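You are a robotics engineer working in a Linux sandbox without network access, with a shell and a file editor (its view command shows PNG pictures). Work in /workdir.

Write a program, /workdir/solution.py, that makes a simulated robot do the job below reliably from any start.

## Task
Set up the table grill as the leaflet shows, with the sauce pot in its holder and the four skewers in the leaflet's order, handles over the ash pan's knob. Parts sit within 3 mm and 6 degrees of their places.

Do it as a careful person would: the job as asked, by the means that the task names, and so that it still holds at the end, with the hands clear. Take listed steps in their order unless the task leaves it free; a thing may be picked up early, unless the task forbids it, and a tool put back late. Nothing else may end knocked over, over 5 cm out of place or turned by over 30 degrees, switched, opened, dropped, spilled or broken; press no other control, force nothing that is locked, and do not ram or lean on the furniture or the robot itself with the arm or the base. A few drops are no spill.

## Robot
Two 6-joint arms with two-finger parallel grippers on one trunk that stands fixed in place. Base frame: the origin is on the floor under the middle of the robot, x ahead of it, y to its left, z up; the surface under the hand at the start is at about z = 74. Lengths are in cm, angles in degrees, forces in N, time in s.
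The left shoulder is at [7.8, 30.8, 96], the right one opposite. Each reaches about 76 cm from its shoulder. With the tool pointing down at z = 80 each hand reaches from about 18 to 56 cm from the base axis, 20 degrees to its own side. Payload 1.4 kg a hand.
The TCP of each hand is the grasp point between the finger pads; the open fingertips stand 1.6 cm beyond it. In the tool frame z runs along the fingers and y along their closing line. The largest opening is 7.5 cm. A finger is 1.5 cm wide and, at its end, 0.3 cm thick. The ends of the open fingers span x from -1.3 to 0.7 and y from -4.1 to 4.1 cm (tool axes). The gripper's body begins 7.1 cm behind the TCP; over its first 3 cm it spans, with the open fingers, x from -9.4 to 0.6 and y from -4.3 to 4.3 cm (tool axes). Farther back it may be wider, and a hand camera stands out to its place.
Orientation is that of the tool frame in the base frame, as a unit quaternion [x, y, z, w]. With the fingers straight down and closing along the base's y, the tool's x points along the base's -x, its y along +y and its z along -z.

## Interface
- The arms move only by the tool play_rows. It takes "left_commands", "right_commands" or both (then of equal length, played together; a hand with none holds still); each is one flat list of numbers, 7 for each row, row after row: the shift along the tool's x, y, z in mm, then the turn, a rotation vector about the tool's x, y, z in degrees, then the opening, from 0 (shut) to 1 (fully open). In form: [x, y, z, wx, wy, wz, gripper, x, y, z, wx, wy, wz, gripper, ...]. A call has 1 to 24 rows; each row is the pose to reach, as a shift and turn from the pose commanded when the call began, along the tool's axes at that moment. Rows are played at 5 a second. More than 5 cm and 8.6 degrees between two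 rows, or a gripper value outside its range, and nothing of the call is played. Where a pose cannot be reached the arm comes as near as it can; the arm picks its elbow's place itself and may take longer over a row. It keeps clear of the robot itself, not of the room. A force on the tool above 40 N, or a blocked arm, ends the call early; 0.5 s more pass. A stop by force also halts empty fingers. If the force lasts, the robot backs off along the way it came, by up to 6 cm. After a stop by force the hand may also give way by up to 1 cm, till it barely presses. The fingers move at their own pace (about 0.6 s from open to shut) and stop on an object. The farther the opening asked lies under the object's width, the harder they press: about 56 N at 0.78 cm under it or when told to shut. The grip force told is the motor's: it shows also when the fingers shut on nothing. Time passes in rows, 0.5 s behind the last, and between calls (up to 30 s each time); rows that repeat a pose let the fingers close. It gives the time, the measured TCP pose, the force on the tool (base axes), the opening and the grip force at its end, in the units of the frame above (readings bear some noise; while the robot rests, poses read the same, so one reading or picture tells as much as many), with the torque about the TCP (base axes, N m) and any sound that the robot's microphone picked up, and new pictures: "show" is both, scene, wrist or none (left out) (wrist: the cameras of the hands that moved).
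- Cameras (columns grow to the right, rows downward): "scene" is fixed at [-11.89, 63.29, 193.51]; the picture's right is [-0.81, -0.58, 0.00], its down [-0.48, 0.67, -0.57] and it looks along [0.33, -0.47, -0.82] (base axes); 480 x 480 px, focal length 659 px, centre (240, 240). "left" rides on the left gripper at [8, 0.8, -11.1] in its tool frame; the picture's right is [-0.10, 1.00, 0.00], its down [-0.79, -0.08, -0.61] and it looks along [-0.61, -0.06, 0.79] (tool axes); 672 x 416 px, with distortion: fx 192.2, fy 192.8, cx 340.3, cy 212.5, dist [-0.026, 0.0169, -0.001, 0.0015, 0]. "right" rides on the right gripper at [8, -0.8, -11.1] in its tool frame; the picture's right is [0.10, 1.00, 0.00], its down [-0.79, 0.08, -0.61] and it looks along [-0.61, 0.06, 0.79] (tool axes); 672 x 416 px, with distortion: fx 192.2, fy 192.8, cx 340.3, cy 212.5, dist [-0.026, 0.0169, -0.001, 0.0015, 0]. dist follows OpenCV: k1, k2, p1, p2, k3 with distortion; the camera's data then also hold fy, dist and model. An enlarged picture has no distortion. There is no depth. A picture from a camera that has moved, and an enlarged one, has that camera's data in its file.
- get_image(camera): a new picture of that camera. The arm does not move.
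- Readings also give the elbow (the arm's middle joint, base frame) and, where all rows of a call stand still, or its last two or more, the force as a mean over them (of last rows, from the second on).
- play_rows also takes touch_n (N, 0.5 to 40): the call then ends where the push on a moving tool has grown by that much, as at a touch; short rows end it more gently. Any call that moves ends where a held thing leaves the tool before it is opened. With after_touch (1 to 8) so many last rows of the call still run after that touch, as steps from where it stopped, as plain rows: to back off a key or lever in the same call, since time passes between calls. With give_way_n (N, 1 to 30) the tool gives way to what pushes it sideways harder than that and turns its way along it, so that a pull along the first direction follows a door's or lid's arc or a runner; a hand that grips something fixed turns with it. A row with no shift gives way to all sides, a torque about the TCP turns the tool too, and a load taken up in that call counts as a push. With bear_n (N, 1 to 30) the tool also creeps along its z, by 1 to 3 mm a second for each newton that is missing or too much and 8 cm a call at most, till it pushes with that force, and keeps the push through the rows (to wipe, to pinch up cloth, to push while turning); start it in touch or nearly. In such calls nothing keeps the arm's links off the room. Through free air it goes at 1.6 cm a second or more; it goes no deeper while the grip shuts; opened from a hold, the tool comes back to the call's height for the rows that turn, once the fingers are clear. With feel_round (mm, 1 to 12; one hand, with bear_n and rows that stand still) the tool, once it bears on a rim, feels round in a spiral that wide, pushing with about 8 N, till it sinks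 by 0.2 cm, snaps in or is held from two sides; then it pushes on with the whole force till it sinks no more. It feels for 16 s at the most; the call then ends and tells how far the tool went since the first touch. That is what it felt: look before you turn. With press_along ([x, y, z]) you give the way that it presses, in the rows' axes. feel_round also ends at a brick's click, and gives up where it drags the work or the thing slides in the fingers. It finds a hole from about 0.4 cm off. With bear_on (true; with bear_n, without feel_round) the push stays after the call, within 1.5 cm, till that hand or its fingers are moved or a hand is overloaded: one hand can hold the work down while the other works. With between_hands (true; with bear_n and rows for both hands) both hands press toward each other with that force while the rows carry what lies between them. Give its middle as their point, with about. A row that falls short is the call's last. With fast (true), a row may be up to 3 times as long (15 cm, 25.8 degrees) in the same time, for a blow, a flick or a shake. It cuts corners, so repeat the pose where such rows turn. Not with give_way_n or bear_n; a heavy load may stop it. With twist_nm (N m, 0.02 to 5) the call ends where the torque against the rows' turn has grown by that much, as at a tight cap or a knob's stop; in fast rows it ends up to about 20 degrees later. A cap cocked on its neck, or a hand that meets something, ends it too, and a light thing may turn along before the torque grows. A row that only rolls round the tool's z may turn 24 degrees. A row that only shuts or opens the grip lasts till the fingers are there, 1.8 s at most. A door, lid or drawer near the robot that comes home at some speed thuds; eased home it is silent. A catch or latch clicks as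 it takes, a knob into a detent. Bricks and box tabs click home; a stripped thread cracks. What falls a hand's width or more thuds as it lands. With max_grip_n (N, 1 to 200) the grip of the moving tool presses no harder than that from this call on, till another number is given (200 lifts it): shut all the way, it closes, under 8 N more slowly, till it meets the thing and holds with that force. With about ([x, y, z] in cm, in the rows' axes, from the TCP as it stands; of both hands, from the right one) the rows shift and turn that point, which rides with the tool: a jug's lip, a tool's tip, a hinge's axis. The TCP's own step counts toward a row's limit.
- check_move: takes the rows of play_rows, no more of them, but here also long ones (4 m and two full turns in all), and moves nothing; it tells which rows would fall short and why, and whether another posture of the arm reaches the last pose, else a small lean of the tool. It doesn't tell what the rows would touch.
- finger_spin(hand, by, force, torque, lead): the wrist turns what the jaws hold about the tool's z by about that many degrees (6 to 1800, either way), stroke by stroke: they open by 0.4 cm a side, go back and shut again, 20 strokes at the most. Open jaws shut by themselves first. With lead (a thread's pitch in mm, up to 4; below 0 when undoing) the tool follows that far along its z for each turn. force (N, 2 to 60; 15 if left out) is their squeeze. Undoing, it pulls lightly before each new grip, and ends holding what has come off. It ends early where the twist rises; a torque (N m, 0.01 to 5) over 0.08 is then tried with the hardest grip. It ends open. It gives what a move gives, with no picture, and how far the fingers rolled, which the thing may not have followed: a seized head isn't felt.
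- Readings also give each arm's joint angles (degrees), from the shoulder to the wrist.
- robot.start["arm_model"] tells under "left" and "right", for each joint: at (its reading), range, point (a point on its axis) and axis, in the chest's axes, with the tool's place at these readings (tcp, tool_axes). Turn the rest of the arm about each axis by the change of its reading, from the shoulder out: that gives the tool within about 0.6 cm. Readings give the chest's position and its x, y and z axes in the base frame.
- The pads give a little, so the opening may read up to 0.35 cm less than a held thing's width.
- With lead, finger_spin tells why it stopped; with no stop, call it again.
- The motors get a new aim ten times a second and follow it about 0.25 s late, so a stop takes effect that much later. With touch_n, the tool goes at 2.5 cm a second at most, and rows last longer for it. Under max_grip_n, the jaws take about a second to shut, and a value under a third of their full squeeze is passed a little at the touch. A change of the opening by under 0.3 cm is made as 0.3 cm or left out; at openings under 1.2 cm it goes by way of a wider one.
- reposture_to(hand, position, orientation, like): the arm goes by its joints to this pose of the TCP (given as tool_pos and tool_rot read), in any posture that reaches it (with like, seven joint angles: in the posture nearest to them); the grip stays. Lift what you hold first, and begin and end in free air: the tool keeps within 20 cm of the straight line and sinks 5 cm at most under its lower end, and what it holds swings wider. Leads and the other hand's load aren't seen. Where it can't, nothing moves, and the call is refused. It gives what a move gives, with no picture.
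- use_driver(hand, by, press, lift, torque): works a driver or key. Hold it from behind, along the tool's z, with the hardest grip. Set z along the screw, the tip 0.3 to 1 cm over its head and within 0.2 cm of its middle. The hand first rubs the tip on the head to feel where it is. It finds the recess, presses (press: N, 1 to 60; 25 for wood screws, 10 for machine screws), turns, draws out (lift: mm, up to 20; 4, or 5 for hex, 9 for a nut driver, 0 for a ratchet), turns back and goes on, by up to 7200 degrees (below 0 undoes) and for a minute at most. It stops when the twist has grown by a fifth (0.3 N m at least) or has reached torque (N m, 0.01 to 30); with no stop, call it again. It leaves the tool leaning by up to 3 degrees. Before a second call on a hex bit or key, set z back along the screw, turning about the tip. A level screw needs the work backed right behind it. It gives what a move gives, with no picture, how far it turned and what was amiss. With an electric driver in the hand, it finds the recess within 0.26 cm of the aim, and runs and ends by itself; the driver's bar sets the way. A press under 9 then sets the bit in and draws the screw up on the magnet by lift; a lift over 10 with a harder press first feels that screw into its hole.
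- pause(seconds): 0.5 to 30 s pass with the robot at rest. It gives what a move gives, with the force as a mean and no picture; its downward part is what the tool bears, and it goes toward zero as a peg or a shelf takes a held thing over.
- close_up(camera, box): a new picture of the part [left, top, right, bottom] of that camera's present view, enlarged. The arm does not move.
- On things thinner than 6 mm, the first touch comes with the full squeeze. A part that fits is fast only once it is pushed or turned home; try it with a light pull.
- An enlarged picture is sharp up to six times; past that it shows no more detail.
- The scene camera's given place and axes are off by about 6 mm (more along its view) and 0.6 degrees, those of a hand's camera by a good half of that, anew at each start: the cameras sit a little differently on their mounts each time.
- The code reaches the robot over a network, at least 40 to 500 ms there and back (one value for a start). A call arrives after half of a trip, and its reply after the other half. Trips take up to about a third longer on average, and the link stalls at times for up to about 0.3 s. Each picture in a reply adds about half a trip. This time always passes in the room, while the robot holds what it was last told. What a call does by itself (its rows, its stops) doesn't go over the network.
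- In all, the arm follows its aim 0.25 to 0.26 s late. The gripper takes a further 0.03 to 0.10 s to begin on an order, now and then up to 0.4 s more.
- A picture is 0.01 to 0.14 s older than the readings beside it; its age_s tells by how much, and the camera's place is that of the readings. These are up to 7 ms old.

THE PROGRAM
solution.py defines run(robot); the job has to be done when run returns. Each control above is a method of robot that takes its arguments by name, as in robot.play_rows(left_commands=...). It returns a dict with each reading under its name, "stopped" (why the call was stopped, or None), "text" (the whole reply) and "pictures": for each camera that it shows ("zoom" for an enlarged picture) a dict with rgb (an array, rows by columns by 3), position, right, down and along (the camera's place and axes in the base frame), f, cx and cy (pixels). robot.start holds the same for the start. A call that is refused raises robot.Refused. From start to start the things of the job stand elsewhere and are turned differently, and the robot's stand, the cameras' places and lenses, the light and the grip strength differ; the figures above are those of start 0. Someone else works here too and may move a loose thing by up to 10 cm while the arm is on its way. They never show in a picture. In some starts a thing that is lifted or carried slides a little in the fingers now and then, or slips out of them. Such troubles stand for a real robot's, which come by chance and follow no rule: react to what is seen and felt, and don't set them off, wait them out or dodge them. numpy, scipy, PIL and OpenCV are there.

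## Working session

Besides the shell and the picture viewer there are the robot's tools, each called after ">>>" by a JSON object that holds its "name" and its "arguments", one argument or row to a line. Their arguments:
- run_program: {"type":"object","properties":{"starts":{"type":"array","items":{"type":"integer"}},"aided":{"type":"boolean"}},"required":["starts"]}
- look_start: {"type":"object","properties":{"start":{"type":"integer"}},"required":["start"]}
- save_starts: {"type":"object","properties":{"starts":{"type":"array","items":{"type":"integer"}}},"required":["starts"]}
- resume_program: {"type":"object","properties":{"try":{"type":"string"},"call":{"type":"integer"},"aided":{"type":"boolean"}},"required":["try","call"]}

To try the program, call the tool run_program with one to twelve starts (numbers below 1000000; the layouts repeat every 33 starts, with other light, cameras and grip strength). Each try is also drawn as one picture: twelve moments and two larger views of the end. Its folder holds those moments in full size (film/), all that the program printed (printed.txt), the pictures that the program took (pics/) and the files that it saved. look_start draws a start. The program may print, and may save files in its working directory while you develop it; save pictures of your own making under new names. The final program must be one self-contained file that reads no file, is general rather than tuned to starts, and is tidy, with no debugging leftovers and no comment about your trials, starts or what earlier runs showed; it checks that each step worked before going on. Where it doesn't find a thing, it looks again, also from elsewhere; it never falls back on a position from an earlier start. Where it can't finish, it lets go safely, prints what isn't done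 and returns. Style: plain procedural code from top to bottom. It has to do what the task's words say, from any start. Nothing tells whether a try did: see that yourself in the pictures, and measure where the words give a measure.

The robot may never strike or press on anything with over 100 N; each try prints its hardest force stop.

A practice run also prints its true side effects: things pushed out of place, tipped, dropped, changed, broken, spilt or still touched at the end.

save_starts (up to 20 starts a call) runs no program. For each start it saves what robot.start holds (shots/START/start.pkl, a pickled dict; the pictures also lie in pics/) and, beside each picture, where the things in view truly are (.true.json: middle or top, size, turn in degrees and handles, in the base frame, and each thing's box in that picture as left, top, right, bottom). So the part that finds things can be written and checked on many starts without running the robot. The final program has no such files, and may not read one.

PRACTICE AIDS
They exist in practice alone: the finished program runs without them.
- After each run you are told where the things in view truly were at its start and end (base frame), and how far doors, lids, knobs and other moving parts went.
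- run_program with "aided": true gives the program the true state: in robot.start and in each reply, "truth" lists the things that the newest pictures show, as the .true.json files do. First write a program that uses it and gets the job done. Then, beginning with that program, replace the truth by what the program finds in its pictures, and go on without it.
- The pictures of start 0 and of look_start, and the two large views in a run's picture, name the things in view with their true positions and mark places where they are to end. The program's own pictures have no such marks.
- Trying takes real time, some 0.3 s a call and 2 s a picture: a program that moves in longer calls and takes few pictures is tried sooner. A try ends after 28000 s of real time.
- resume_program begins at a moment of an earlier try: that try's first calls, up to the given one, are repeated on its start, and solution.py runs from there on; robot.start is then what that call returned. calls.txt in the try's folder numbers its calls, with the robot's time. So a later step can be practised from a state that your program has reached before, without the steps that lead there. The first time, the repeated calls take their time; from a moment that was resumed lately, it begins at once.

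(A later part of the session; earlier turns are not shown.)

```bash
cd /workdir && cat src/z_run.py && cat src/f_see.py | sed -n 1,346p | head -c 18000
```

```text
# ---------------------------------------------------------------- the job, step by step

MOST_STEPS, MOST_SETBACKS = 70, 12


def new_job(robot):
    """All that the program knows: of the things, of its hands and cameras, and of how far the job has come."""
    start = robot.start
    job = SimpleNamespace(robot=robot, reply=start, on={}, place={}, lost=set(), unsure=set(), handled=set(), on_edge={}, order=None,
                          table=None, views=[], wood={}, grasp={}, last_seen_at={}, travelled=set(SIDE), attempt=None, chores=0,
                          settled=set(), checked=set(), steps_left=MOST_STEPS)
    job.placings = dict.fromkeys(THINGS, 0)
    job.setbacks = {name: np.zeros((2, len(grasps))) for name, grasps in GRASPS.items()}
    job.aim = {hand: read_pose(start, hand) for hand in SIDE}
    job.opening = {hand: 7.5 for hand in SIDE}
    job.error = {hand: np.zeros(12) for hand in SIDE}
    job.doubt = {hand: np.diag(ERROR_AT_FIRST ** 2) for hand in SIDE}
    start = {**start, "pictures": start.get("pictures") if start["t"] < 1 else {h: robot.get_image(camera=h)["pictures"][h] for h in SIDE}}  # TRACE
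    job.mount = {hand: inv(job.aim[hand]) @ given_pose(start["pictures"][hand]) for hand in SIDE}
    job.lens = {hand: {"f": shot["f"], "centre": np.array([shot["cx"], shot["cy"]]), "size": np.array(shot["rgb"].shape[1::-1])}
                for hand, shot in start["pictures"].items()}
    TRACE_START(job)
    return job


def find_all(job):
    """Find every thing, the part of the table that they surely have under them, and the skewers' order."""
    for sideways in (26, 14, 36):
        job.views = job.views or survey(job, sideways)
    if not job.views:
        raise RuntimeError("the grill is not to be found")
    for name in THINGS:
        if name not in job.place:
            search(job, name)
    corners = np.vstack([carry(where(job, name), SHAPES[name]["corners"]) for name in job.place if name not in ("leaflet", *FOODS)])
    job.table = corners[:, 0].min() - 2, corners[:, 0].max(), corners[:, 1].min() - 2, corners[:, 1].max() + 2
    job.order = read_order(job, job.views)
    job.views = []  # TRACE


def bring(job, name):
    """Take a part one step further toward its place."""
    for hand in SIDE:
        if held_by(job, hand) not in (None, name):
            return put_away(job, hand)
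    for food in FOODS[::-1]:
        if job.on[food] == "grill" and name in RAILS:
            return take_off(job, food)
    if name == "ash pan" and job.on[name] == "grill":
        return push_pan(job)
    nearly = job.on[name] == "grill" and np.all(np.abs(misplacement(job, name)) < (0.8, 0.8, 0.5, 20))
    if nearly and (job.placings[name] % 3 or job.on_edge.get(name)):
        return straighten(job, name)
    if name == "ash pan" and job.on[name] is None and ready_grill(job, name):
        return None
    cost, hand, grasp, seat, spot = route(job, name)
    TRACE('bring', name, cost, hand, grasp["number"], spot is None)
    if np.isfinite(cost):
        pick(job, hand, name, grasp)
        if seat is None:
            return set_down(job, hand, spot)
        return slide_in_pan(job, hand, seat) if name == "ash pan" else lower_into(job, hand, "grill", seat)
    far = name == "grate" and job.on[name] is None and not np.isfinite(lifting_costs(job, name, ["grill"]).min())
    if job.on[name] is None and not far and ready_grill(job, name):
        return None
    if name == "grate" and job.on[name] is None:
        return draw_grate(job)
    if job.on[name] not in ("grill", *SIDE):
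        job.lost.update(with_load(job, job.on[name] or name))
    raise RuntimeError(f"the {name} cannot be brought to its place")


def inspect(job):
    """Look over the grill, so that a part that was disturbed after its placing is noticed and done again."""
    covered = ["grate"] * (RAILS[0] in job.settled) + list(RAILS) * (FOODS[0] in job.settled)
    parts = doubted = [name for name in PARTS if name in {"grate", *job.settled} and name not in covered]
    job.unsure.update(doubted)
    for turn in range(3):
        hand, T = viewpoint(job, carry(where(job, "grill"), (0, -3, 9)), turn)
        go(job, hand, T)
        seen = look(job, hand, ["grill", *doubted])
        doubted = [name for name in doubted if name not in seen]
        if set(doubted) <= {"ash pan"}:
            break
    for name in set(doubted) - {"ash pan"}:
        lose(job, name)
    job.settled -= {name for name in parts if not seated(job, name, 0.06)}
    TRACE('inspected', *[f'{name[:5]} {misplacement(job, name)}' for name in PARTS if job.on[name] == "grill"])


def next_step(job):
    """Do the next thing that the job needs. Returns whether there was one."""
    if job.order is None:
        find_all(job)
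    job.settled -= job.lost - set(with_load(job, "grill"))
    job.settled -= {name for name in RAILS if not seated(job, name, 0.2) and "grill" not in job.lost}
    name = next((name for name in PARTS if name not in job.settled), None)
    TRACE_STATE(job, name)
    needed = ("grill", *RACKS, *PARTS) if name == "ash pan" else ("grill", job.on.get(name), name)
    lost = [thing for thing in needed if thing in job.lost]
    if lost:
        search(job, lost[0])
    elif name not in job.checked and (name in (FOODS[0], None) or name == "grate" and job.on[name] == "grill"):
        inspect(job)
        job.checked.add(name)
    elif name and seated(job, name):
        job.settled.add(name)
    elif name:
        job.checked -= {"grate", None}
        bring(job, name)
        TRACE('done', name, misplacement(job, name) if job.on[name] == "grill" else None)
    else:
        return False
    return True


def recover(job):
    """After a setback: mark the grasp that was tried, let the grill go, draw both hands up and put a troublesome load down."""
    if job.attempt:
        name, hand, number = job.attempt
        job.setbacks[name][list(SIDE).index(hand), number] += 2
    for name in set(PARTS) - job.settled:
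        job.placings[name] += job.on.get(name) == "grill"
    for hand in SIDE:
        if held_by(job, hand) == "grill":
            let_go(job, hand, None, resting(where(job, "grill")))
        if tool_pose(job, hand)[2, 3] < TABLE + 20:
            glide(job, hand, shift(0, 0, 5) @ tool_pose(job, hand), 0.4)
        if held_by(job, hand) and not job.attempt:
            put_away(job, hand)


def clear_hand(job, hand):
    """Leave a hand empty and out of the way; a load that finds no better place is lowered till it rests on something."""
    if held_by(job, hand) and not tried(job, put_away, hand) and held_by(job, hand):
        tried(job, play, hand, between(job.aim[hand], shift(0, 0, TABLE + 1 - job.aim[hand][2, 3]) @ job.aim[hand], 0.5, 5), touch_n=8)
        if held_by(job, hand):
            lose(job, held_by(job, hand))
        set_fingers(job, hand, 5.5)
    stand_by(job, hand)


def tried(job, action, *arguments, **options):
    """Run an action and tell whether it went through; a setback is printed."""
    try:
        action(job, *arguments, **options)
    except (RuntimeError, ValueError, LookupError, job.robot.Refused) as setback:
        print("Setback:", setback)
        TRACE('TROUBLE', setback, '' if isinstance(setback, RuntimeError) else __import__('traceback').format_exc())
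        return False
    return True


def work(job):
    while job.steps_left > 0:
        job.attempt, job.steps_left = None, job.steps_left - 1
        if not next_step(job):
            return


def run(robot):
    job = new_job(robot)
    TRACE_RESUME(job)
    for _ in range(MOST_SETBACKS):
        if tried(job, work):
            break
        tried(job, recover)
    for hand in sorted(SIDE, key=lambda hand: held_by(job, hand) is None):
        tried(job, clear_hand, hand)
    undone = [name for name in PARTS if name not in job.settled]
    print("Not in place: " + ", ".join(undone) if undone else "The grill is set up.")

# ---------------------------------------------------------------- what is known of the things, and how views improve it
#
# job.on[name] is what carries a thing: None for the table, another thing or a hand; job.place[name] is its pose on that.
# A view holds the pictures that a hand took from one pose, with the pose that the tool is thought to have had.

def where(job, name):
    carrier = job.on[name]
    if carrier is None:
        return job.place[name]
    return (tool_pose(job, carrier) if carrier in SIDE else where(job, carrier)) @ job.place[name]


def put(job, name, carrier, place):
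    job.on[name], job.place[name] = carrier, place


def with_load(job, name):
    """A thing and all that it carries."""
    return [name] + [n for other in job.on if job.on[other] == name for n in with_load(job, other)]


def resting(T):
    return flat(T[0, 3], T[1, 3], yaw_of(T))


def lose(job, name):
    """Note that a thing is no longer where it was thought to be; it is to be sought round that place."""
    put(job, name, None, resting(where(job, name)))
    job.lost.update(with_load(job, name))
    job.unsure.add(name)


def blockers_of(job, view, leave=()):
    return [(view["cover"], view["tool"])] + [(SHAPES[n], where(job, n)) for n in job.place if n not in leave and n not in job.lost]


def slack_of(job, name, doubt=1.0):
    """How far a thing may lie from where it is thought to be: along, then about, its own axes or those of its hand."""
    if job.on[name] in SIDE:
        return np.array([0.15, 0.03, 0.15, 0.3, 1.0, 0.3]) * max(doubt, 0.5)
    if name == "ash pan" and job.on[name]:
        return np.array([0.1, 0.4 if name in job.unsure else 0.05, 0.01, 0.02, 0.02, 0.5])
    if name in job.unsure and (job.on[name] or name in FOODS) or job.on[name] is None and job.place[name][2, 2] < 0.998:
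        return np.array([0.4, 0.4, 0.3, 2, 2, 2])
    if job.on[name] == "grill":
        return np.array([0.02, 0.02, 0.02, 0.1, 0.1, 0.1])
    doubt = 1.0 if name in job.unsure else doubt
    if name in FOODS:
        return np.array((0.3, 0.5, 0.05, 0.3, 0.2, 2) if job.on[name] else (0.5, 0.5, 0.2, 2, 2, 3)) * doubt
    if name in RAILS:
        return np.array([0.15, 0.15, 0.03, 0.3, 0.05, 0.7]) * doubt
    return np.array([0.5, 0.5, 0.02, 0.05, 0.05, 0.05 if name == "pot" else 2]) * doubt


def match(job, views, names, spreads, start=None, slack=None):
    """Fit the views' tools and the named things to the pictures; start and slack give other first guesses and ties."""
    poses = {name: where(job, name) for name in job.place}
    poses.update({k: view["tool"] for k, view in enumerate(views)})
    hands = {view["hand"]: k for k, view in enumerate(views)}
    poses.update({name: poses[hands[hand]] @ job.place[name] for name, hand in job.on.items() if hand in hands})
    ties = [(None, k, view["guess"], view["slack"]) for k, view in enumerate(views)]
    for name, carrier in job.on.items():
        sigma = (slack or {}).get(name, slack_of(job, name))
        if carrier in hands:
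            ties.append((name, hands[carrier], inv(job.place[name]), sigma))
        else:
            ties.append((None, name, poses[name], sigma) if carrier in SIDE else (carrier, name, job.place[name], sigma))
    solid = [n for n in job.place if n not in job.lost]
    sightings = [(picture, k, name, SHAPES[name], [(view["cover"], k)] + [(SHAPES[n], n) for n in solid if n != name])
                 for k, view in enumerate(views) for picture in view["pictures"] for name in names]
    return fit({**poses, **(start or {})}, ties, sightings, spreads)


def adopt(job, views, poses, names):
    hands = {view["hand"]: k for k, view in enumerate(views)}
    for k, view in enumerate(views):
        view["tool"] = poses[k]
    for name in names:
        carrier = hands.get(job.on[name], job.on[name])
        if carrier not in SIDE:
            job.place[name] = poses[name] if carrier is None else inv(poses[carrier]) @ poses[name]


def specks_of(name, count, halo=0):
    """Points spread through the coloured parts of a thing, others on the wood around it, and their colours' numbers."""
    rng, shape = np.random.default_rng(0), SHAPES[name]
    handles = [("handle", rod(x, 3.3, 0.79, -14.5, -7.53, 1)) for x in SLOTS * 6] if name == "skewer rest" and halo else []
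    parts = [(list(COLOURS).index(colour), solid.reshape(-1, 3)) for colour, solid in shape["parts"] + handles if colour in COLOURS]
    parts = parts or [(list(COLOURS).index("brown"), solid.reshape(-1, 3)) for _, solid in shape["parts"]]
    areas = np.array([np.prod(np.sort(np.ptp(corners, axis=0))[1:]) for _, corners in parts])
    chosen = [parts[k] for k in np.searchsorted(np.cumsum(areas), (np.arange(count) + 0.5) / count * areas.sum())]
    points = [rng.dirichlet(np.full(len(corners), 1.5 / len(corners))) @ corners for _, corners in chosen]
    for angle in np.arange(halo) * 2 * np.pi / max(halo, 1):
        way = np.array([np.cos(angle), np.sin(angle), 0])
        points.append(shape["middle"] * [1, 1, 0] + way / np.abs(way / (np.ptp(shape["corners"], axis=0) / 2 + 3)).max())
    return np.array(points), np.array([colour for colour, _ in chosen] + [len(COLOURS) - 1] * halo)


def colour_share(job, views, name, T):
    """How much of the thing's visible surface has the right colour, for the worst of its main colours."""
    if name in RAILS:
        return 0.5
    points, colours = specks_of(name, 150)
    points, total, count = carry(T, points), np.zeros(len(COLOURS)), np.full(len(COLOURS), 2.0)
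    for view in views:
        camera = view["tool"] @ view["pictures"][0]["mount"]
        clear = ~hidden(camera[:3, 3], points, blockers_of(job, view, [name]))
        seen = carry(inv(camera), points)
        for picture in view["pictures"]:
            shown = clear & in_frame(picture, seen)
            scores = colour_scores(picture, colour_maps(picture, job.wood[view["hand"]]), seen[shown], colours[shown])
            total += np.bincount(colours[shown], scores, len(COLOURS))
            count += np.bincount(colours[shown], None, len(COLOURS))
    return (total / count)[np.bincount(colours, None, len(COLOURS)) > 36].min()


def in_camera(camera, poses, points, directions=False):
    V = (inv(camera) @ poses).astype(np.float32)
    return points.astype(np.float32) @ V[:, :3, :3].transpose(0, 2, 1) + (0 if directions else V[:, None, :3, 3])


def flats(xs, ys, yaws, z=TABLE):
    """All poses with these places and turns."""
    x, y, yaw = (a.ravel() for a in np.meshgrid(xs, ys, np.radians(yaws), indexing="ij"))
    T = np.tile(shift(0, 0, z), (len(x), 1, 1))
    T[:, 0, 0], T[:, 0, 1], T[:, 1, 0], T[:, 1, 1], T[:, 0, 3], T[:, 1, 3] = np.cos(yaw), -np.sin(yaw), np.sin(yaw), np.cos(yaw), x, y
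    return T


def best_apart(poses, scores, count, distance, angle):
    """The numbers of the best poses, leaving out those that are close to a better one."""
    chosen, scores = [], scores.copy()
    for _ in range(min(count, len(poses))):
        chosen.append(scores.argmax())
        T = poses[chosen[-1]]
        alike = np.einsum("nij,ij->n", poses[:, :3, :3], T[:3, :3]) > 1 + 2 * np.cos(np.radians(angle))
        scores[alike & (np.linalg.norm(poses[:, :3, 3] - T[:3, 3], axis=1) < distance)] = -np.inf
    return chosen


def colour_votes(job, views, name, poses, count, halo=0):
    """For each pose of a thing, how well the pictures' colours agree where nothing known is in the way."""
    points, colours = specks_of(name, count, halo)
    votes = np.zeros(len(poses))
    for view in views:
        for picture in view["pictures"]:
            camera = view["tool"] @ picture["mount"]
            maps = colour_maps(picture, job.wood[view["hand"]])
            if ("open", name) not in picture:
                u, v = np.meshgrid(np.linspace(0, picture["size"][0], 84), np.linspace(0, picture["size"][1], 52))
                rays = np.c_[(np.c_[u.ravel(), v.ravel()] - picture["centre"]) / picture["f"], np.ones(u.size)] @ camera[:3, :3].T
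                far = (camera[2, 3] - TABLE - 5) / np.maximum(-rays[:, 2], 0.2)
                shut = hidden(camera[:3, 3], camera[:3, 3] + rays * far[:, None], blockers_of(job, view, with_load(job, name)))
                picture["open", name] = np.pad(cv2.resize(1 - shut.reshape(u.shape).astype(np.float32), np.array(maps.shape[:0:-1]) - 2), 1)
            maps = (maps - 0.2) * picture["open", name]
            for i in range(0, len(poses), 20000):
                votes[i:i + 20000] += colour_scores(picture, maps, in_camera(camera, poses[i:i + 20000], points), colours).mean(1)
    return votes


def edge_votes(job, views, name, poses, level):
    """For poses of a thing that lie close together, how well its edges meet those of the pictures."""
    shape, votes = SHAPES[name], np.zeros(len(poses))
    for view in views:
        camera = view["tool"] @ view["pictures"][0]["mount"]
        blockers = blockers_of(job, view, [name])
        shown = [edges_in_view(picture, camera, shape, poses[len(poses) // 2], blockers) for picture in view["pictures"]]
        stride = 1 + sum(map(len, shown)) // 150
        for picture, index in zip(view["pictures"], shown):
            index = index[::stride]
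            seen, runs = in_camera(camera, poses, shape["points"][index]), in_camera(camera, poses, shape["runs"][index], True)
            votes += (edge_scores(picture, level, seen, runs) - 0.08) @ shape["lengths"][index] * stride / shape["outline"]
    return votes


def nudged(T, reach, turn, count=7):
    """Poses round T that are shifted along the table and turned about the upright."""
    steps = np.linspace(-1, 1, count)
    return shift(*T[:3, 3]) @ flats(steps * reach, steps * reach, steps * turn, 0) @ pose(T[:3, :3])


def candidates(job, views, name, seeds, depths=(0,)):
    """The likeliest poses of a thing near the seeds; depths are shifts along the line of sight to try as well."""
    others = relief(standing(job, [name, *job.lost]))
    seeds = seeds[np.mean(under(others, in_camera(np.eye(4), seeds, specks_of(name, 16)[0])) > TABLE + 0.1, 1) < 0.15]
    votes = colour_votes(job, views, name, seeds, 16, 8)
    seeds = seeds[np.argsort(-votes)[:4000]]
    eye = (views[0]["tool"] @ views[0]["pictures"][0]["mount"])[:3, 3]
    found = []
    for seed in seeds[best_apart(seeds, colour_votes(job, views, name, seeds, 100, 40), 12, 3.0, 25)]:
        tried = []
        for depth in depths:
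            T = shift(*unit(seed[:3, 3] - eye) * depth) @ seed
            for reach, turn, level in ((2.4, 12, 2), (0.8, 4, 1)):
                poses = nudged(T, reach, turn)
                votes = 2 * edge_votes(job, views, name, poses, level) + colour_votes(job, views, name, poses, 60)
                T = poses[votes.argmax()]
            tried.append((votes.max(), T, pose(T[:3, :3], [*T[:2, 3], seed[2, 3]])))
        found.append(max(tried, key=lambda trial: trial[0]))
    votes, poses, resting = map(np.array, zip(*found))
    return [(poses[k], resting[k]) for k in best_apart(poses, votes, 3, 1.0, 8)]


def propped_candidates(job, views, name, near):
    """The likeliest poses near a place for a fallen thing that leans on what stands there."""
    leans = [spin(0, a) for a in (-32, -16, 0, 16, 32)] if name in FOODS else [spin(axis, a) for axis in (0, 1) for a in (-24, -9, 9, 24)]
    seeds = np.concatenate([table_seeds(job, name, near) @ lean for lean in leans])
    points = in_camera(np.eye(4), seeds, SKIN[name][::2])
    ground = under(relief(standing(job, [name, *job.lost])), points)
    lift = (ground - points[..., 2]).max(1, keepdims=True)
    seeds[:, 2, 3] += lift[:, 0]
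    seeds = seeds[np.any((ground > TABLE + 0.1) & (points[..., 2] + lift < ground + 1.5), 1)]
    seeds = seeds[np.argsort(-colour_votes(job, views, name, seeds, 16))[:4000]]
    rng, middle, found = np.random.default_rng(0), shift(*SHAPES[name]["middle"]), []
    for T in seeds[best_apart(seeds, colour_votes(job, views, name, seeds, 100), 8, 2.5, 18)]:
        for size, level in ((1.0, 2), (0.7, 2), (0.5, 2), (0.35, 1), (0.2, 1)):
            steps = rng.normal(0, size, (301, 6)) * [1, 1, 1, 7, 7 * (name not in FOODS), 7] * (np.arange(301) != 150)[:, None]
            poses = T @ middle @ np.array([from_six(step) for step in steps]) @ inv(middle)
            votes = 2 * edge_votes(job, views, name, poses, level) + colour_votes(job, views, name, poses, 60)
            T = poses[votes.argmax()]
        found.append((votes.max(), T))
    return [(T, T) for _, T in sorted(found, key=lambda trial: -trial[0])[:3]]


def locate(job, views, name, guesses, carrier=None):
    """The guesses that the pictures bear out, each with its mark and the fitted poses.

    Each guess is a pose that the pictures suggest and the nearest pose in which the thing could rest.
    """
    trials, known = [], (dict(job.on), dict(job.place))
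    for T, resting in guesses:
        put(job, name, carrier, resting if carrier is None else inv(where(job, carrier)) @ resting)
        start = {n: T @ inv(resting) @ where(job, n) for n in with_load(job, name)}
        poses, shares = match(job, views, [name], (0.8, 0.8, 0.6, 0.5, 0.4, 0.3, 0.2, 0.2), start)
        share, length = shares.get(name, (0, 0))
        colour = colour_share(job, [{**view, "tool": poses[k]} for k, view in enumerate(views)], name, poses[name])
        TRACE('  locate', name, 'share %.2f colour %.2f length %d' % (share, colour, length), poses[name][:3, 3], '%.0f' % yaw_of(poses[name]))
        mark = share + 0.5 * colour + 0.15 * np.log(share * length / SHAPES[name]["outline"] / 10 + 1e-6)
        legible = name == "leaflet" and best_reading(views, poses[name])[0] < 3
        if name == "leaflet": TRACE('  legible', best_reading(views, poses[name]))
        if legible or share > 0.5 and colour > 0.25 and length > (400 if name == "leaflet" else 100):
            trials.append(SimpleNamespace(mark=mark + legible, share=share, poses=poses, base=carrier))
    job.on, job.place = known
    return trials


def steadied(views, doubt=1.0):
    return [{**view, "guess": view["tool"], "slack": np.repeat([0.2, 0.5], 3) * doubt} for view in views]


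def table_seeds(job, name, near=None):
    """Poses in which a thing may stand or lie on the table, anywhere or near a known place; the leaflet stands behind the rest."""
    xs, ys = np.arange(20, 90, 1.5), np.arange(-84, 50, 1.5)
    if near is not None:
        xs, ys = xs[np.abs(xs - near[0, 3]) < 16], ys[np.abs(ys - near[1, 3]) < 16]
    if name == "leaflet":
        others = [where(job, other)[1, 3] for other in job.place]
        return flats(np.arange(54, 100, 2.0), np.arange(min(others) - 16, max(others) + 1, 2.0), np.arange(-135, -44, 9))
    yaws = [0] if name == "pot" else np.arange(0, 180 if name in ("grate", "rail stand") else 360, 15)
    return flats(xs, ys, yaws, TABLE + (1.4 if name in FOODS else 0))


def anchor(job, views):
    """Correct the hands' first views by the grill; it tells how each camera stands to the table and to the other one."""
    found = []
    for view in views:
        guesses = candidates(job, [view], "grill", table_seeds(job, "grill"), (-6, -3, 0, 3, 6))
        guesses += [(T @ spin(2, 180), resting @ spin(2, 180)) for T, resting in guesses[:1]]
        marked = [(trial.mark, trial.poses) for trial in locate(job, [view], "grill", guesses)]
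        found.append((max(marked + [(0, None)], key=lambda pair: pair[0]), view))
    (_, best), _ = max(found, key=lambda pair: pair[0][0])
    good = []
    for (mark, poses), view in found:
        if mark > 0.8:
            same = min((best["grill"] @ spin(2, a) for a in (0, 180)), key=lambda T: gap(T, poses["grill"])[1])
            if np.all(np.array(gap(same, poses["grill"])) < (12, 15)):
                put(job, "grill", None, best["grill"])
                view["tool"] = same @ inv(poses["grill"]) @ poses[0]
                good.append(view)
    return good


def plainly_seen(share, length):
    """Whether enough of a thing's edges are matched to trust its fitted pose; a mere glimpse may fit in the wrong place."""
    return share > 0.5 and length > 600


def improve(job, views, spreads=(0.5, 0.4, 0.3, 0.2)):
    poses, shares = match(job, views, [name for name in job.place if name not in job.lost], spreads)
    adopt(job, views, poses, [name for name in shares if plainly_seen(*shares[name])])


def seats_on(job, name, base):
    """The free poses in which the grill, the rail stand or the skewer rest can bear a part."""
    tipped = ((0, 0), (1.8, 0), (3.6, 0), (4.6, 14), (6.2, 12.5), (7.8, 10))
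    seats = {("ash pan", "grill"): [shift(0, -6.5, 1.4) @ spin(0, tilt) @ shift(0, -out, 0) for out, tilt in tipped],
             ("grate", "grill"): [shift(0, 0, 4.58) @ spin(2, a) for a in (0, 180)],
             ("pot", "grill"): [shift(16, 0, 5.0) @ spin(2, a) for a in range(0, 360, 30)],
             ("rail", "grill"): [shift(0, y, 7.0) @ spin(2, a) for y in (-5, 5) for a in (0, 180)],
             ("rail", "rail stand"): [shift(0, y, 0.4) @ spin(2, a) for y in (-2.2, 2.2) for a in (0, 180)],
             ("skewer", "grill"): [shift(x, 0, 11.8) for x in SLOTS],
             ("skewer", "skewer rest"): [spin(2, a) @ shift(x, 0, 3.3) for x in SLOTS for a in (0, 180)]}
    kind, alike = ("rail", RAILS) if name in RAILS else ("skewer", FOODS) if name in FOODS else (name, ())
    taken = [job.place[n][:3, 3] for n in alike if n != name and job.on.get(n) == base]
    return [T for T in seats.get((kind, base), []) if all(np.linalg.norm(T[:3, 3] - p) > 2 for p in taken)]


def enter(job, views, name, near=None):
    """Search the views for a thing and enter it among the known things: in the seats that it may have, on the table and,
    once it has been handled, leaning on others. A rack looks alike from both sides, so it is taken to face as it did."""
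    trials, steady = [], steadied(views)
    for base in RACKS + ("grill",) * (name in job.handled):
        if base in job.place and seats_on(job, nam
```

```bash
cd /workdir && sed -n 305,346p src/f_see.py; sed -n 335,392p runs/035_start136/trace.txt | cut -c1-220
```

```text
    return [T for T in seats.get((kind, base), []) if all(np.linalg.norm(T[:3, 3] - p) > 2 for p in taken)]


def enter(job, views, name, near=None):
    """Search the views for a thing and enter it among the known things: in the seats that it may have, on the table and,
    once it has been handled, leaning on others. A rack looks alike from both sides, so it is taken to face as it did."""
    trials, steady = [], steadied(views)
    for base in RACKS + ("grill",) * (name in job.handled):
        if base in job.place and seats_on(job, name, base) and not trials:
            seats = where(job, base) @ np.array(seats_on(job, name, base))
            if name in RAILS:
                seats = seats[::2]
            else:
                seats = seats[np.argsort(-colour_votes(job, views, name, seats, 100))[:6 if name == "ash pan" else 2]]
            trials += locate(job, steady, name, zip(seats, seats), base)
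    fallen = name in job.handled and near is not None and name in ("ash pan", "grate", *FOODS)
    if name not in RAILS and (not trials or fallen and max(trial.share for trial in trials) < 0.7):
        trials += locate(job, steady, name, candidates(job, views, name, table_seeds(job, name, near)))
    if fallen and not any(trial.share > 0.7 for trial in trials):
        trials += locate(job, steady, name, propped_candidates(job, views, name, near))
    if trials:
        best = max(trials, key=lambda trial: trial.mark)
        T = best.poses[name] if best.base is None else inv(best.poses[best.base]) @ best.poses[name]
        turned = name in RACKS and name in job.place and gap(T, job.place[name])[1] > 90
        put(job, name, best.base, T @ spin(2, 180 * turned))
        job.lost.discard(name)
        improve(job, views)
    return bool(trials)


def learn_wood(job, view):
    """The table's colour as this hand's camera shows it."""
    points, found = flats(np.arange(34, 64, 1.0), np.arange(-60, 20, 1.0), [0])[:, :3, 3], []
    for picture in view["pictures"]:
        seen = carry(inv(view["tool"] @ picture["mount"]), points)
        pixels = project(picture, seen[in_frame(picture, seen)])
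        found += list(tints(sample(picture["tones"][0], pixels[None]))[0]) if len(pixels) else []
    found = np.array(found)
    middle = np.median(found, 0)
    for width in (2.0, 1.5, 1.0, 1.0):
        middle = np.median(found[np.all(np.abs(found - middle) < width * np.array([0.3, 0.05, 0.05]), 1)], 0)
    job.wood[view["hand"]] = middle
[466 1091 1213] home grill second rail 1.25 [0.08 0.21]
[467 1096 1219]   reach [0.16 0.32] [ 0.11 -0.05  0.31]
[468 1100 1224]   reach [0.22 0.05] [ 0.17  0.   -0.02]
[469 1103 1229]   reach [0.1  0.06] [ 0.07 -0.05 -0.03]
[472 1103 1232] look 80 lr corr 0.05 0.1 *grill 0.71/8277 *secon 0.70/2648  | second rail true [ 0.12  5.03 10.3 ] err [0.01 0.   0.06] yaw 0.1 tilt 0 est 0.0
[472 1103 1232] home grill second rail 0.35 [0.14 0.01]
[474 1109 1242] TEXT ["left hand out of reach, approached as far as the arm can: row 1 (row 1: the arm can't take that pose from this posture; short by 0.0 cm and 5.0 degrees)"]
[480 1119 1250] look 81 lr corr 0.07 0.4 *grill 0.76/4401 skewe 0.40/986 *secon 0.67/3723 peppe 0.43/789  | second rail true [-0.02  4.99 10.  ] err [-0.   -0.02 -0.  ] yaw 0.0 tilt 0 est 0.1
[480 1119 1250] done second rail [-0.02 -0.03 -0.    0.12]
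[480 1119 1250] STATE second rail
[480 1119 1250] STATE pot
[480 1119 1250] bring pot 2.29 right 33 True
[481 1119 1251] TEXT ['left hand out of reach, approached as far as the arm can: row 2 (row 2: the arm is stretched; short by 1.2 cm and 0.0 degrees)']
[482 1122 1252] TROUBLE row 1 steps farther than a row can; nothing moved Traceback (most recent call last):
  File "solution.py", line 2320, in tried
    action(job, *arguments, **options)
    ~~~~~~^^^^^^^^^^^^^^^^^^^^^^^^^^^^
  File "solution.py", line 2331, in work
    if not next_step(job):
           ~~~~~~~~~^^^^^
  File "solution.py", line 2284, in next_step
    bring(job, name)
    ~~~~~^^^^^^^^^^^
  File "solution.py", line 2233, in bring
    pick(job, hand, name, grasp)
    ~~~~^^^^^^^^^^^^^^^^^^^^^^^^
  File "solution.py", line 1861, in pick
    close_on(job, hand, name, grasp)
    ~~~~~~~~^^^^^^^^^^^^^^^^^^^^^^^^
  File "solution.py", line 1843, in close_on
    go(job, hand, goal(job, hand, name, grasp["pose"], 7))
    ~~^^^^^^^^^^^^^^^^^^^^^^^^^^^^^^^^^^^^^^^^^^^^^^^^^^^^
  File "solution.py", line 1475, in go
    stand_by(job, OTHER[hand])
    ~~~~~~~~^^^^^^^^^^^^^^^^^^
  File "solution.py", line 1471, in stand_by
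    travel(job, hand, best)
    ~~~~~~^^^^^^^^^^^^^^^^^
  File "solution.py", line 1441, in travel
    play(job, hand, aims[1:])
    ~~~~^^^^^^^^^^^^^^^^^^^^^
  File "solution.py", line 1329, in play
    job.reply = job.robot.play_rows(**{hand + "_commands": np.ravel(rows).tolist()}, **options)
                ~~~~~~~~~~~~~~~~~~~^^^^^^^^^^^^^^^^^^^^^^^^^^^^^^^^^^^^^^^^^^^^^^^^^^^^^^^^^^^^
  File "solution.py", line 2360, in f
    _CALLS[0]+=1; r=getattr(s.r,k)(**kw)
                    ~~~~~~~~~~~~~~^^^^^^
           ~~~~~~~~~~~~^^
Refused: row 1 steps farther than a row can; nothing moved

[482 1122 1252] STATE pot
[482 1122 1252] bring pot 2.38 right 29 True
[489 1144 1269]   register 0 0.76 [-0.03  0.28  0.11 -0.22  0.14 -0.12]
[489 1144 1269] look 82 r corr 0.38 1.1 *pot 0.76/1303 peppe 0.39/1041 
```

```bash
cd /workdir && cat src/e_arm.py; cat dev/ed.py 2>/dev/null || find / -name ed.py -not -path '*/site-packages/*' 2>/dev/null | head; grep -n "width" src/g_plan.py
```

```text
# ---------------------------------------------------------------- the arm's kinematics

LOW = np.array([-90.0, -60, 27, -88, 2, -118])
HIGH = np.array([110.0, 118, 175, 88, 178, 118])
DOWN = spin(1, 180)


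def arm_frames(hand, q):
    """The frames of the six joints and of the tool, for joint angles q."""
    s = SIDE[hand]
    steps = [shift(6, 30 * s, 96) @ spin(2, -s * q[0]), shift(2, 0, 0) @ spin(1, q[1]), shift(0, 0, 26.4) @ spin(1, q[2] - 90),
             shift(24.5, 0, 6) @ spin(1, q[3] - 90), shift(0, 0, -7.4) @ spin(0, s * (q[4] - 90)), spin(2, s * q[5]),
             shift(-4.4, 0, -16.63) @ DOWN]
    frames = [steps[0]]
    for step in steps[1:]:
        frames.append(frames[-1] @ step)
    return frames


def joints_for(hand, T):
    """Joint angles for one or many tool poses; the elbow comes out straight where the arm is too short."""
    s, fore = SIDE[hand], np.hypot(24.5, 6)
    R = T[..., :3, :3] @ DOWN[:3, :3]
    wrist = T[..., :3, 3] + R @ [4.4, 0, 16.63] - [6, 30 * s, 96]
    heading = np.arctan2(wrist[..., 1], wrist[..., 0])
    c, n = np.cos(heading)[..., None], np.sin(heading)[..., None]
    ahead, aside = c * R[..., 0, :] + n * R[..., 1, :], c * R[..., 1, :] - n * R[..., 0, :]
    pitch = np.arctan2(ahead[..., 2], R[..., 2, 2])
    x, z = np.hypot(wrist[..., 0], wrist[..., 1]) - 2 + 7.4 * np.sin(pitch), wrist[..., 2] + 7.4 * np.cos(pitch)
    bend = (x * x + z * z - 26.4 ** 2 - fore ** 2) / (2 * 26.4 * fore)
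    bend = np.arccos(np.clip(bend, -1, 0.997))
    shoulder = np.arctan2(x, z) - np.arctan2(fore * np.sin(bend), 26.4 + fore * np.cos(bend))
    elbow = bend + np.arctan2(6, 24.5)
    return np.degrees(np.stack([-s * heading, shoulder, elbow, pitch - shoulder - elbow + np.pi,
                                np.pi / 2 + s * np.arcsin(np.clip(-aside[..., 2], -1, 1)),
                                s * np.arctan2(aside[..., 0], aside[..., 1])], -1))


def joint_room(q):
    """Degrees left to the nearest joint limit; those of an elbow that is nearly straight count less."""
    return np.minimum((q - LOW) * [1, 1, 0.55, 1, 1, 1], HIGH - q).min(-1)


def tool_at(hand, q):
    return arm_frames(hand, q)[-1]


def aimed(hand, p, tilt=0.0, roll=0.0):
    """The tool at p, leaning away from its shoulder by tilt and rolled about its fingers."""
    heading = np.degrees(np.arctan2(p[1] - 30 * SIDE[hand], p[0] - 6))
    return shift(*p) @ spin(2, heading) @ spin(1, -tilt) @ spin(2, roll) @ DOWN


# The tool truly lies off its readings. job.error[hand] holds what explains that: six joint offsets, a turn of the tool
# and a shift of the base; job.doubt[hand] is their covariance.

ERROR_AT_FIRST = np.array([1.0] * 6 + [2.5] * 3 + [0.3] * 3)
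ERROR_PER_MOVE = np.array([0.15] * 6 + [0.15] * 3 + [0.12] * 3)


def read_joints(reply, hand):
    return np.delete(np.array(reply[hand + "_joint angles"], float), 2)


def read_pose(reply, hand):
    return tool_at(hand, read_joints(reply, hand))


def corrected(hand, error, q):
    return shift(*error[9:]) @ tool_at(hand, q + error[:6]) @ from_six([0, 0, 0, *error[6:9]])


def tool_pose(job, hand):
    return corrected(hand, job.error[hand], read_joints(job.reply, hand))


def joints_to(job, hand, T):
    """The joint readings at which the tool truly has these poses."""
    error = job.error[hand]
    return joints_for(hand, shift(*-error[9:]) @ T @ inv(from_six([0, 0, 0, *error[6:9]]))) - error[:6]


def learn_error(job, view):
    hand, q = view["hand"], view["joints"]
    moved = np.abs(q - job.last_seen_at.get(hand, q)).max()
    P = job.doubt[hand] + np.diag(ERROR_PER_MOVE ** 2) * (0.3 + min(moved / 20, 3))
    for _ in range(2):
        now = corrected(hand, job.error[hand], q)
        J = np.array([to_six(inv(now) @ corrected(hand, job.error[hand] + 0.01 * d, q)) / 0.01 for d in np.eye(12)]).T
        gain = P @ J.T @ np.linalg.inv(J @ P @ J.T + np.eye(6) * 0.02 ** 2)
        job.error[hand] = job.error[hand] + gain @ to_six(inv(now) @ view["tool"])
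    job.doubt[hand], job.last_seen_at[hand] = P - gain @ J @ P, q
def sub(p,*pairs):
    import glob
    p=glob.glob('/workdir/src/'+p+'_*.py')[0] if len(p)==1 else p
    s=open(p).read()
    for a,b in pairs:
        assert a in s,(p,a)
        s=s.replace(a,b)
    open(p,'w').write(s)
def cut(p,a,b,new):
    import glob
    p=glob.glob('/workdir/src/'+p+'_*.py')[0]
    s=open(p).read();i=s.index(a);j=s.index(b,i+1) if b else len(s)
    open(p,'w').write(s[:i]+new+s[j:])
63:    """Each grasp is the tool's pose on the thing, the thing's width there, the openings before and after it, and a cost."""
85:    return [{"number": k, "pose": T, "width": width, "opening": opening, "release": min(width + slack, 7.5), "cost": cost}
86:            for k, (T, width, opening, cost) in enumerate(grasps)]
```

```bash
cd /workdir && sed -n 55,90p src/g_plan.py; grep -h " closed " runs/03[345]_start*/trace.txt | sed 's/^\[[^]]*\] //' | sed 's/\[.*//' | awk '{n=$2; if ($3 !~ /^[0-9.]+$/) {n=n" "$3; w=$4} else w=$3; if(!(n in mn)||w<mn[n])mn[n]=w; if(w>mx[n])mx[n]=w; c[n]++} END{for(k in mn) print k, mn[k], mx[k], c[k]}'
```

```text
def pinch(point, heading, tilt):
    """A tool whose fingers close across the heading and lean toward it by tilt."""
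    return shift(*point) @ spin(2, heading) @ spin(1, -tilt) @ DOWN


def grasps_for(name):
    """Each grasp is the tool's pose on the thing, the thing's width there, the openings before and after it, and a cost."""
    tilts = (-12, 0, 12, 24, 35, 44)
    if name == "ash pan":
        grasps = [(pinch((0, -1.5, 2.5), h, t), 3.6, 5.4, abs(t) / 25) for h in (0, 180) for t in tilts[:-1]]
        grasps += [(pinch((0, -1.9, 1.9), -90, t), 2.58, 4.4, 4 + t / 25) for t in (0, 12, 24)]
    elif name == "grate":
        grasps = [(pinch((0, 0, 2.4), h, t), 0.72, 2.8, abs(t) / 25) for h in (0, 180) for t in tilts]
        grasps += [(pinch((0, 0, 2.4), h, t), 3.8, 5.6, 0.4 + abs(t) / 15) for h in (-90, 90) for t in tilts]
    elif name in RAILS:
        grasps = [(pinch((x, 0, 5.0), h, t), 0.3, 2.2, abs(x) / 4 + abs(t) / 30) for x in (-4.8, 0, 4.8) for h in (0, 180) for t in tilts]
    elif name == "pot":
        grasps = [(pinch((0, 0, 3.4), h, t), 4.9, 6.8, t / 30) for h in range(0, 360, 30) for t in (0, 15, 30, 42)]
    elif name == "grill":
        spots = [((x, y, 7.9), h, abs(x) / 12) for x in (-6, 0, 6) for y in (-6.31, 6.31) for h in (0, 180)]
        spots += [((x, 0, 7.9), h, 1.0) for x in (-10.81, 10.81) for h in (-90, 90)]
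        grasps = [(pinch(p, h, t), 0.37, 2.8, cost + t / 30) for p, h, cost in spots for t in (0, 18, 36)]
    else:
        grasps = [(shift(0, y, 0) @ spin(1, lean) @ pinch((0, 0, 0.5), h, t), 1.58, 3.1,
                   (-9.4 - y) / 4 + abs(t) / 35 + abs(lean) / 25 + (h < 0) / 3)
                  for y in (-9.4, -12.4) for h in (-90, 90) for t in tilts for lean in (-20, 0, 20)]
    grasps = [grasp for grasp in grasps if depth_outside(SHAPES[name], carry(grasp[0], BODY)).min() > 1.2]
    slack = 1.2 if name == "ash pan" else 3.6 if name in RAILS else 2.6
    return [{"number": k, "pose": T, "width": width, "opening": opening, "release": min(width + slack, 7.5), "cost": cost}
            for k, (T, width, opening, cost) in enumerate(grasps)]


GRASPS = {name: grasps_for(name) for name in ("grill", "ash pan", "grate", "pot", *RAILS, *FOODS)}

sausage 1.40 1.51 41
first rail 0.26 0.30 40
cheese 1.47 1.50 37
ash pan 2.76 3.56 64
second rail 0.26 0.79 40
pot 4.60 4.82 53
pepper 1.47 1.50 43
grate 0.77 3.98 58
grill 0.37 0.41 47
maize 1.46 1.50 42
```

```bash
cd /workdir && grep -n "SLID\|TROUBLE\|left the tool" runs/03[2345]_start*/trace.txt | cut -c1-200 | head -70
```

```text
runs/032_start100/trace.txt:106:[125 297 364]   SLID ash pan [0.38 0.54 0.49 0.41] [-0.09  0.07  1.29 -0.42  0.27 -0.47]
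runs/032_start100/trace.txt:280:[384 850 933] TEXT ['stopped in row 12 (right hand): the held thing left the tool; the commanded pose is now the measured one']
runs/032_start100/trace.txt:281:[384 854 933] TROUBLE the right arm was stopped: stopped in row 12 (right hand): the held thing left the tool; the commanded pose is now the measured one
runs/032_start100/trace.txt:312:[417 928 999]   SLID sausage [0.66 0.71 0.41 0.38] [ 0.06 -0.   -0.28  0.    1.78 -0.06]
runs/032_start101/trace.txt:95:[103 236 276]   SLID ash pan [0.53 0.64 0.31 0.29] [-0.28 -0.    0.14  0.48 -0.12 -0.06]
runs/032_start101/trace.txt:165:[215 488 516]   SLID grate [0.41 0.53 0.43 0.49] [-0.24 -0.04  0.33 -0.25 -2.17  0.3 ]
runs/032_start101/trace.txt:170:[222 508 539]   SLID grate [0.59 0.64 0.59 0.53] [-0.9   0.03  0.94 -0.09  0.03 -0.17]
runs/032_start101/trace.txt:346:[474 992 1099] TROUBLE the maize is not seen where it was
runs/032_start103/trace.txt:74:[81 228 291]   SLID ash pan [0.58 0.68 0.38 0.42] [-0.02  0.01  0.5  -0.   -1.   -0.17]
runs/032_start103/trace.txt:206:[296 711 774]   SLID grate [0.56 0.77 0.5  0.42] [ 0.11  0.05  0.39  0.12 -1.63  0.21]
runs/032_start103/trace.txt:284:[410 958 1032]   SLID second rail [0.49 0.77 0.48 0.44] [ 0.22 -0.    0.05  0.04  4.3  -0.01]
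runs/032_start103/trace.txt:351:[505 1172 1243]   SLID sausage [0.43 0.71 0.41 0.5 ] [-0.04  0.03  0.02 -0.02  4.95  0.12]
runs/032_start103/trace.txt:377:[542 1247 1322]   SLID maize [0.42 0.69 0.52 0.45] [-0.04  0.01 -0.18  0.    4.95  0.11]
runs/032_start103/trace.txt:444:[636 1442 1539]   SLID cheese [0.6  0.72 0.45 0.46] [-0.    0.01  0.01  0.    3.42  0.04]
runs/032_start104/trace.txt:94:[106 254 346] TEXT ['stopped in row 7 (left hand): the held thing left the tool; the commanded pose is now the measured one']
runs/032_start104/trace.txt:95:[106 256 346] TROUBLE the left arm was stopped: stopped in row 7 (left hand): the held thing left the tool; the commanded pose is now the measured one
runs/032_start104/trace.txt:121:[121 302 383] TROUBLE the ash pan is not seen where it was
runs/032_start104/trace.txt:135:[141 359 430] TEXT ['stopped in row 8 (left hand): the held thing left the tool; the commanded pose is now the measured one']
runs/032_start104/trace.txt:136:[141 362 430] TROUBLE the left arm was stopped: stopped in row 8 (left hand): the held thing left the tool; the commanded pose is now the measured one
runs/032_start104/trace.txt:226:[278 665 726]   SLID grate [0.45 0.65 0.59 0.37] [ 0.4   0.06  0.19 -0.13 -1.08 -0.23]
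runs/032_start104/trace.txt:258:[324 754 837]   SLID first rail [0.66 0.71 0.51 0.4 ] [ 0.36 -0.01  0.06 -0.09 -2.55 -0.17]
runs/032_start104/trace.txt:289:[370 846 942]   SLID second rail [0.59 0.73 0.59 0.43] [ 0.51  0.   -0.5  -0.11  0.15 -0.06]
runs/032_start104/trace.txt:410:[550 1224 1335]   SLID pepper [0.4  0.61 0.33 0.32] [-0.03  0.01 -0.02 -0.02  4.14  0.06]
runs/032_start105/trace.txt:100:[118 283 337] TEXT ['stopped in row 12 (left hand): the held thing left the tool; the commanded pose is now the measured one']
runs/032_start105/trace.txt:101:[118 286 337] TROUBLE the left arm was stopped: stopped in row 12 (left hand): the held thing left the tool; the commanded pose is now the measured one
runs/032_start105/trace.txt:206:[270 619 674] TROUBLE the grate does not go into its place
runs/032_start105/trace.txt:394:[553 1222 1307]   SLID maize [0.43 0.73 0.34 0.41] [-0.03 -0.   -0.18  0.01  5.9  -0.02]
runs/032_start105/trace.txt:399:[559 1237 1327]   SLID maize [0.59 0.78 0.53 0.39] [-0.02  0.01  0.06 -0.02  3.19 -0.08]
runs/032_start105/trace.txt:428:[587 1290 1387] TROUBLE the pepper is not seen where it was
runs/032_start108/trace.txt:101:[120 332 393]   SLID ash pan [0.51 0.67 0.36 0.3 ] [ 0.13 -0.    0.43 -0.81 -1.81  0.52]
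runs/032_start108/trace.txt:152:[204 544 595]   SLID grate [0.45 0.63 0.43 0.4 ] [ 0.28  0.02  0.2  -0.1  -0.58  0.05]
runs/032_start108/trace.txt:192:[257 661 720]   SLID first rail [0.47 0.71 0.43 0.39] [ 0.12 -0.01  0.67 -0.2  -1.18 -0.29]
runs/032_start108/trace.txt:220:[290 732 797] TROUBLE the second rail is not seen where it was
runs/032_start108/trace.txt:273:[372 931 1007]   SLID pot [0.57 0.77 0.74 0.56] [ 0.39  0.   -0.39 -0.03 -1.99  0.01]
runs/032_start108/trace.txt:380:[524 1267 1336]   SLID pepper [0.52 0.63 0.36 0.47] [-0.    0.02 -0.11 -0.01  3.78  0.03]
runs/032_start111/trace.txt:178:[248 600 699]   SLID ash pan [0.56 0.66 0.32 0.4 ] [ 0.03  0.09 -0.28 -0.38  0.81 -0.16]
runs/032_start111/trace.txt:237:[340 805 915]   SLID grate [0.49 0.56 0.3  0.43] [ 0.01  0.13  0.6  -0.64 -1.44 -0.11]
runs/032_start111/trace.txt:442:[627 1376 1675]   SLID pot [0.54 0.74 0.73 0.7 ] [  0.38   0.01   0.54  -0.06 -10.53   0.03]
runs/032_start111/trace.txt:470:[671 1474 1769] TEXT ['stopped in row 10 (right hand): the held thing left the tool; the commanded pose is now the measured one']
runs/032_start111/trace.txt:471:[671 1477 1769] TROUBLE the right arm was stopped: stopped in row 10 (right hand): the held thing left the tool; the commanded pose is now the measured one
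runs/032_start111/trace.txt:487:[678 1491 1784] TROUBLE the sausage cannot be brought to its place
runs/032_start111/trace.txt:516:[706 1549 1847]   SLID sausage [0.4  0.63 0.29 0.25] [ 0.28  0.02 -0.59  0.02  2.01  0.16]
runs/032_start111/trace.txt:583:[797 1758 2074] TROUBLE the right arm was stopped: stopped in row 11 (right hand): the force on the tool passed its limit at 40 N (the readings are from after the stop)
runs/032_start111/trace.txt:660:[895 1970 2311] TROUBLE the pepper is not seen where it was
runs/032_start99/trace.txt:61:[50 146 274]   SLID pot [0.4  0.51 0.45 0.39] [ -0.95   0.01   1.08  -0.02 -14.79  -0.01]
runs/032_start99/trace.txt:85:[74 202 326] TROUBLE the fingers do not get round the ash pan
runs/032_start99/trace.txt:354:[467 1103 1294] TROUBLE the pot is not seen where it was
runs/032_start99/trace.txt:410:[531 1268 1431] TROUBLE the pot is not to be found
runs/032_start99/trace.txt:466:[591 1419 1559] TROUBLE the pot is not to be found
runs/032_start99/trace.txt:522:[651 1568 1682] TROUBLE the pot is not to be found
runs/032_start99/trace.txt:578:[711 1717 1799] TROUBLE the pot is not to be found
runs/032_start99/trace.txt:634:[771 1866 1928] TROUBLE the pot is not to be found
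runs/032_start99/trace.txt:690:[831 2016 2055] TROUBLE the pot is not to be found
runs/032_start99/trace.txt:746:[891 2170 2185] TROUBLE the pot is not to be found
runs/032_start99/trace.txt:802:[951 2326 2315] TROUBLE the pot is not to be found
runs/032_start99/trace.txt:858:[1011 2480 2443] TROUBLE the pot is not to be found
runs/032_start99/trace.txt:914:[1071 2635 2565] TROUBLE the pot is not to be found
runs/033_start111/trace.txt:61:[40 124 315] TROUBLE the pot is not seen where it was
runs/033_start111/trace.txt:73:[53 162 355] TROUBLE the pot is not seen where it was
runs/033_start111/trace.txt:212:[288 698 887]   SLID grate [0.65 0.73 0.43 0.4 ] [ 0.02 -0.02  0.03  0.02 -1.98 -0.19]
runs/033_start111/trace.txt:339:[477 1102 1324] TEXT ['stopped in row 12 (right hand): the held thing left the tool; the commanded pose is now the measured one']
runs/033_start111/trace.txt:340:[477 1106 1324] TROUBLE the right arm was stopped: stopped in row 12 (right hand): the held thing left the tool; the commanded pose is now the measured one
runs/033_start111/trace.txt:362:[492 1139 1353] TROUBLE the sausage is not seen where it was
runs/033_start111/trace.txt:366:[494 1149 1360] TROUBLE the sausage cannot be brought to its place
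runs/033_start111/trace.txt:382:[515 1197 1406] TEXT ['stopped in row 5 (right hand): the held thing left the tool; the commanded pose is now the measured one']
runs/033_start111/trace.txt:383:[515 1199 1406] TROUBLE the right arm was stopped: stopped in row 5 (right hand): the held thing left the tool; the commanded pose is now the measured one
runs/033_start111/trace.txt:407:[542 1255 1460]   SLID sausage [0.48 0.64 0.39 0.37] [ 0.04  0.01 -0.76  0.03  3.03  0.09]
runs/033_start111/trace.txt:425:[561 1292 1501] TROUBLE the maize cannot be brought to its place
runs/033_start111/trace.txt:467:[624 1454 1637]   SLID maize [0.26 0.64 0.38 0.43] [-0.05  0.01 -0.36 -0.01  8.39  0.02]
runs/033_start111/trace.txt:555:[742 1707 1876]   SLID cheese [0.47 0.77 0.48 0.51] [0.01 0.02 0.   0.04 4.25 0.  ]
```

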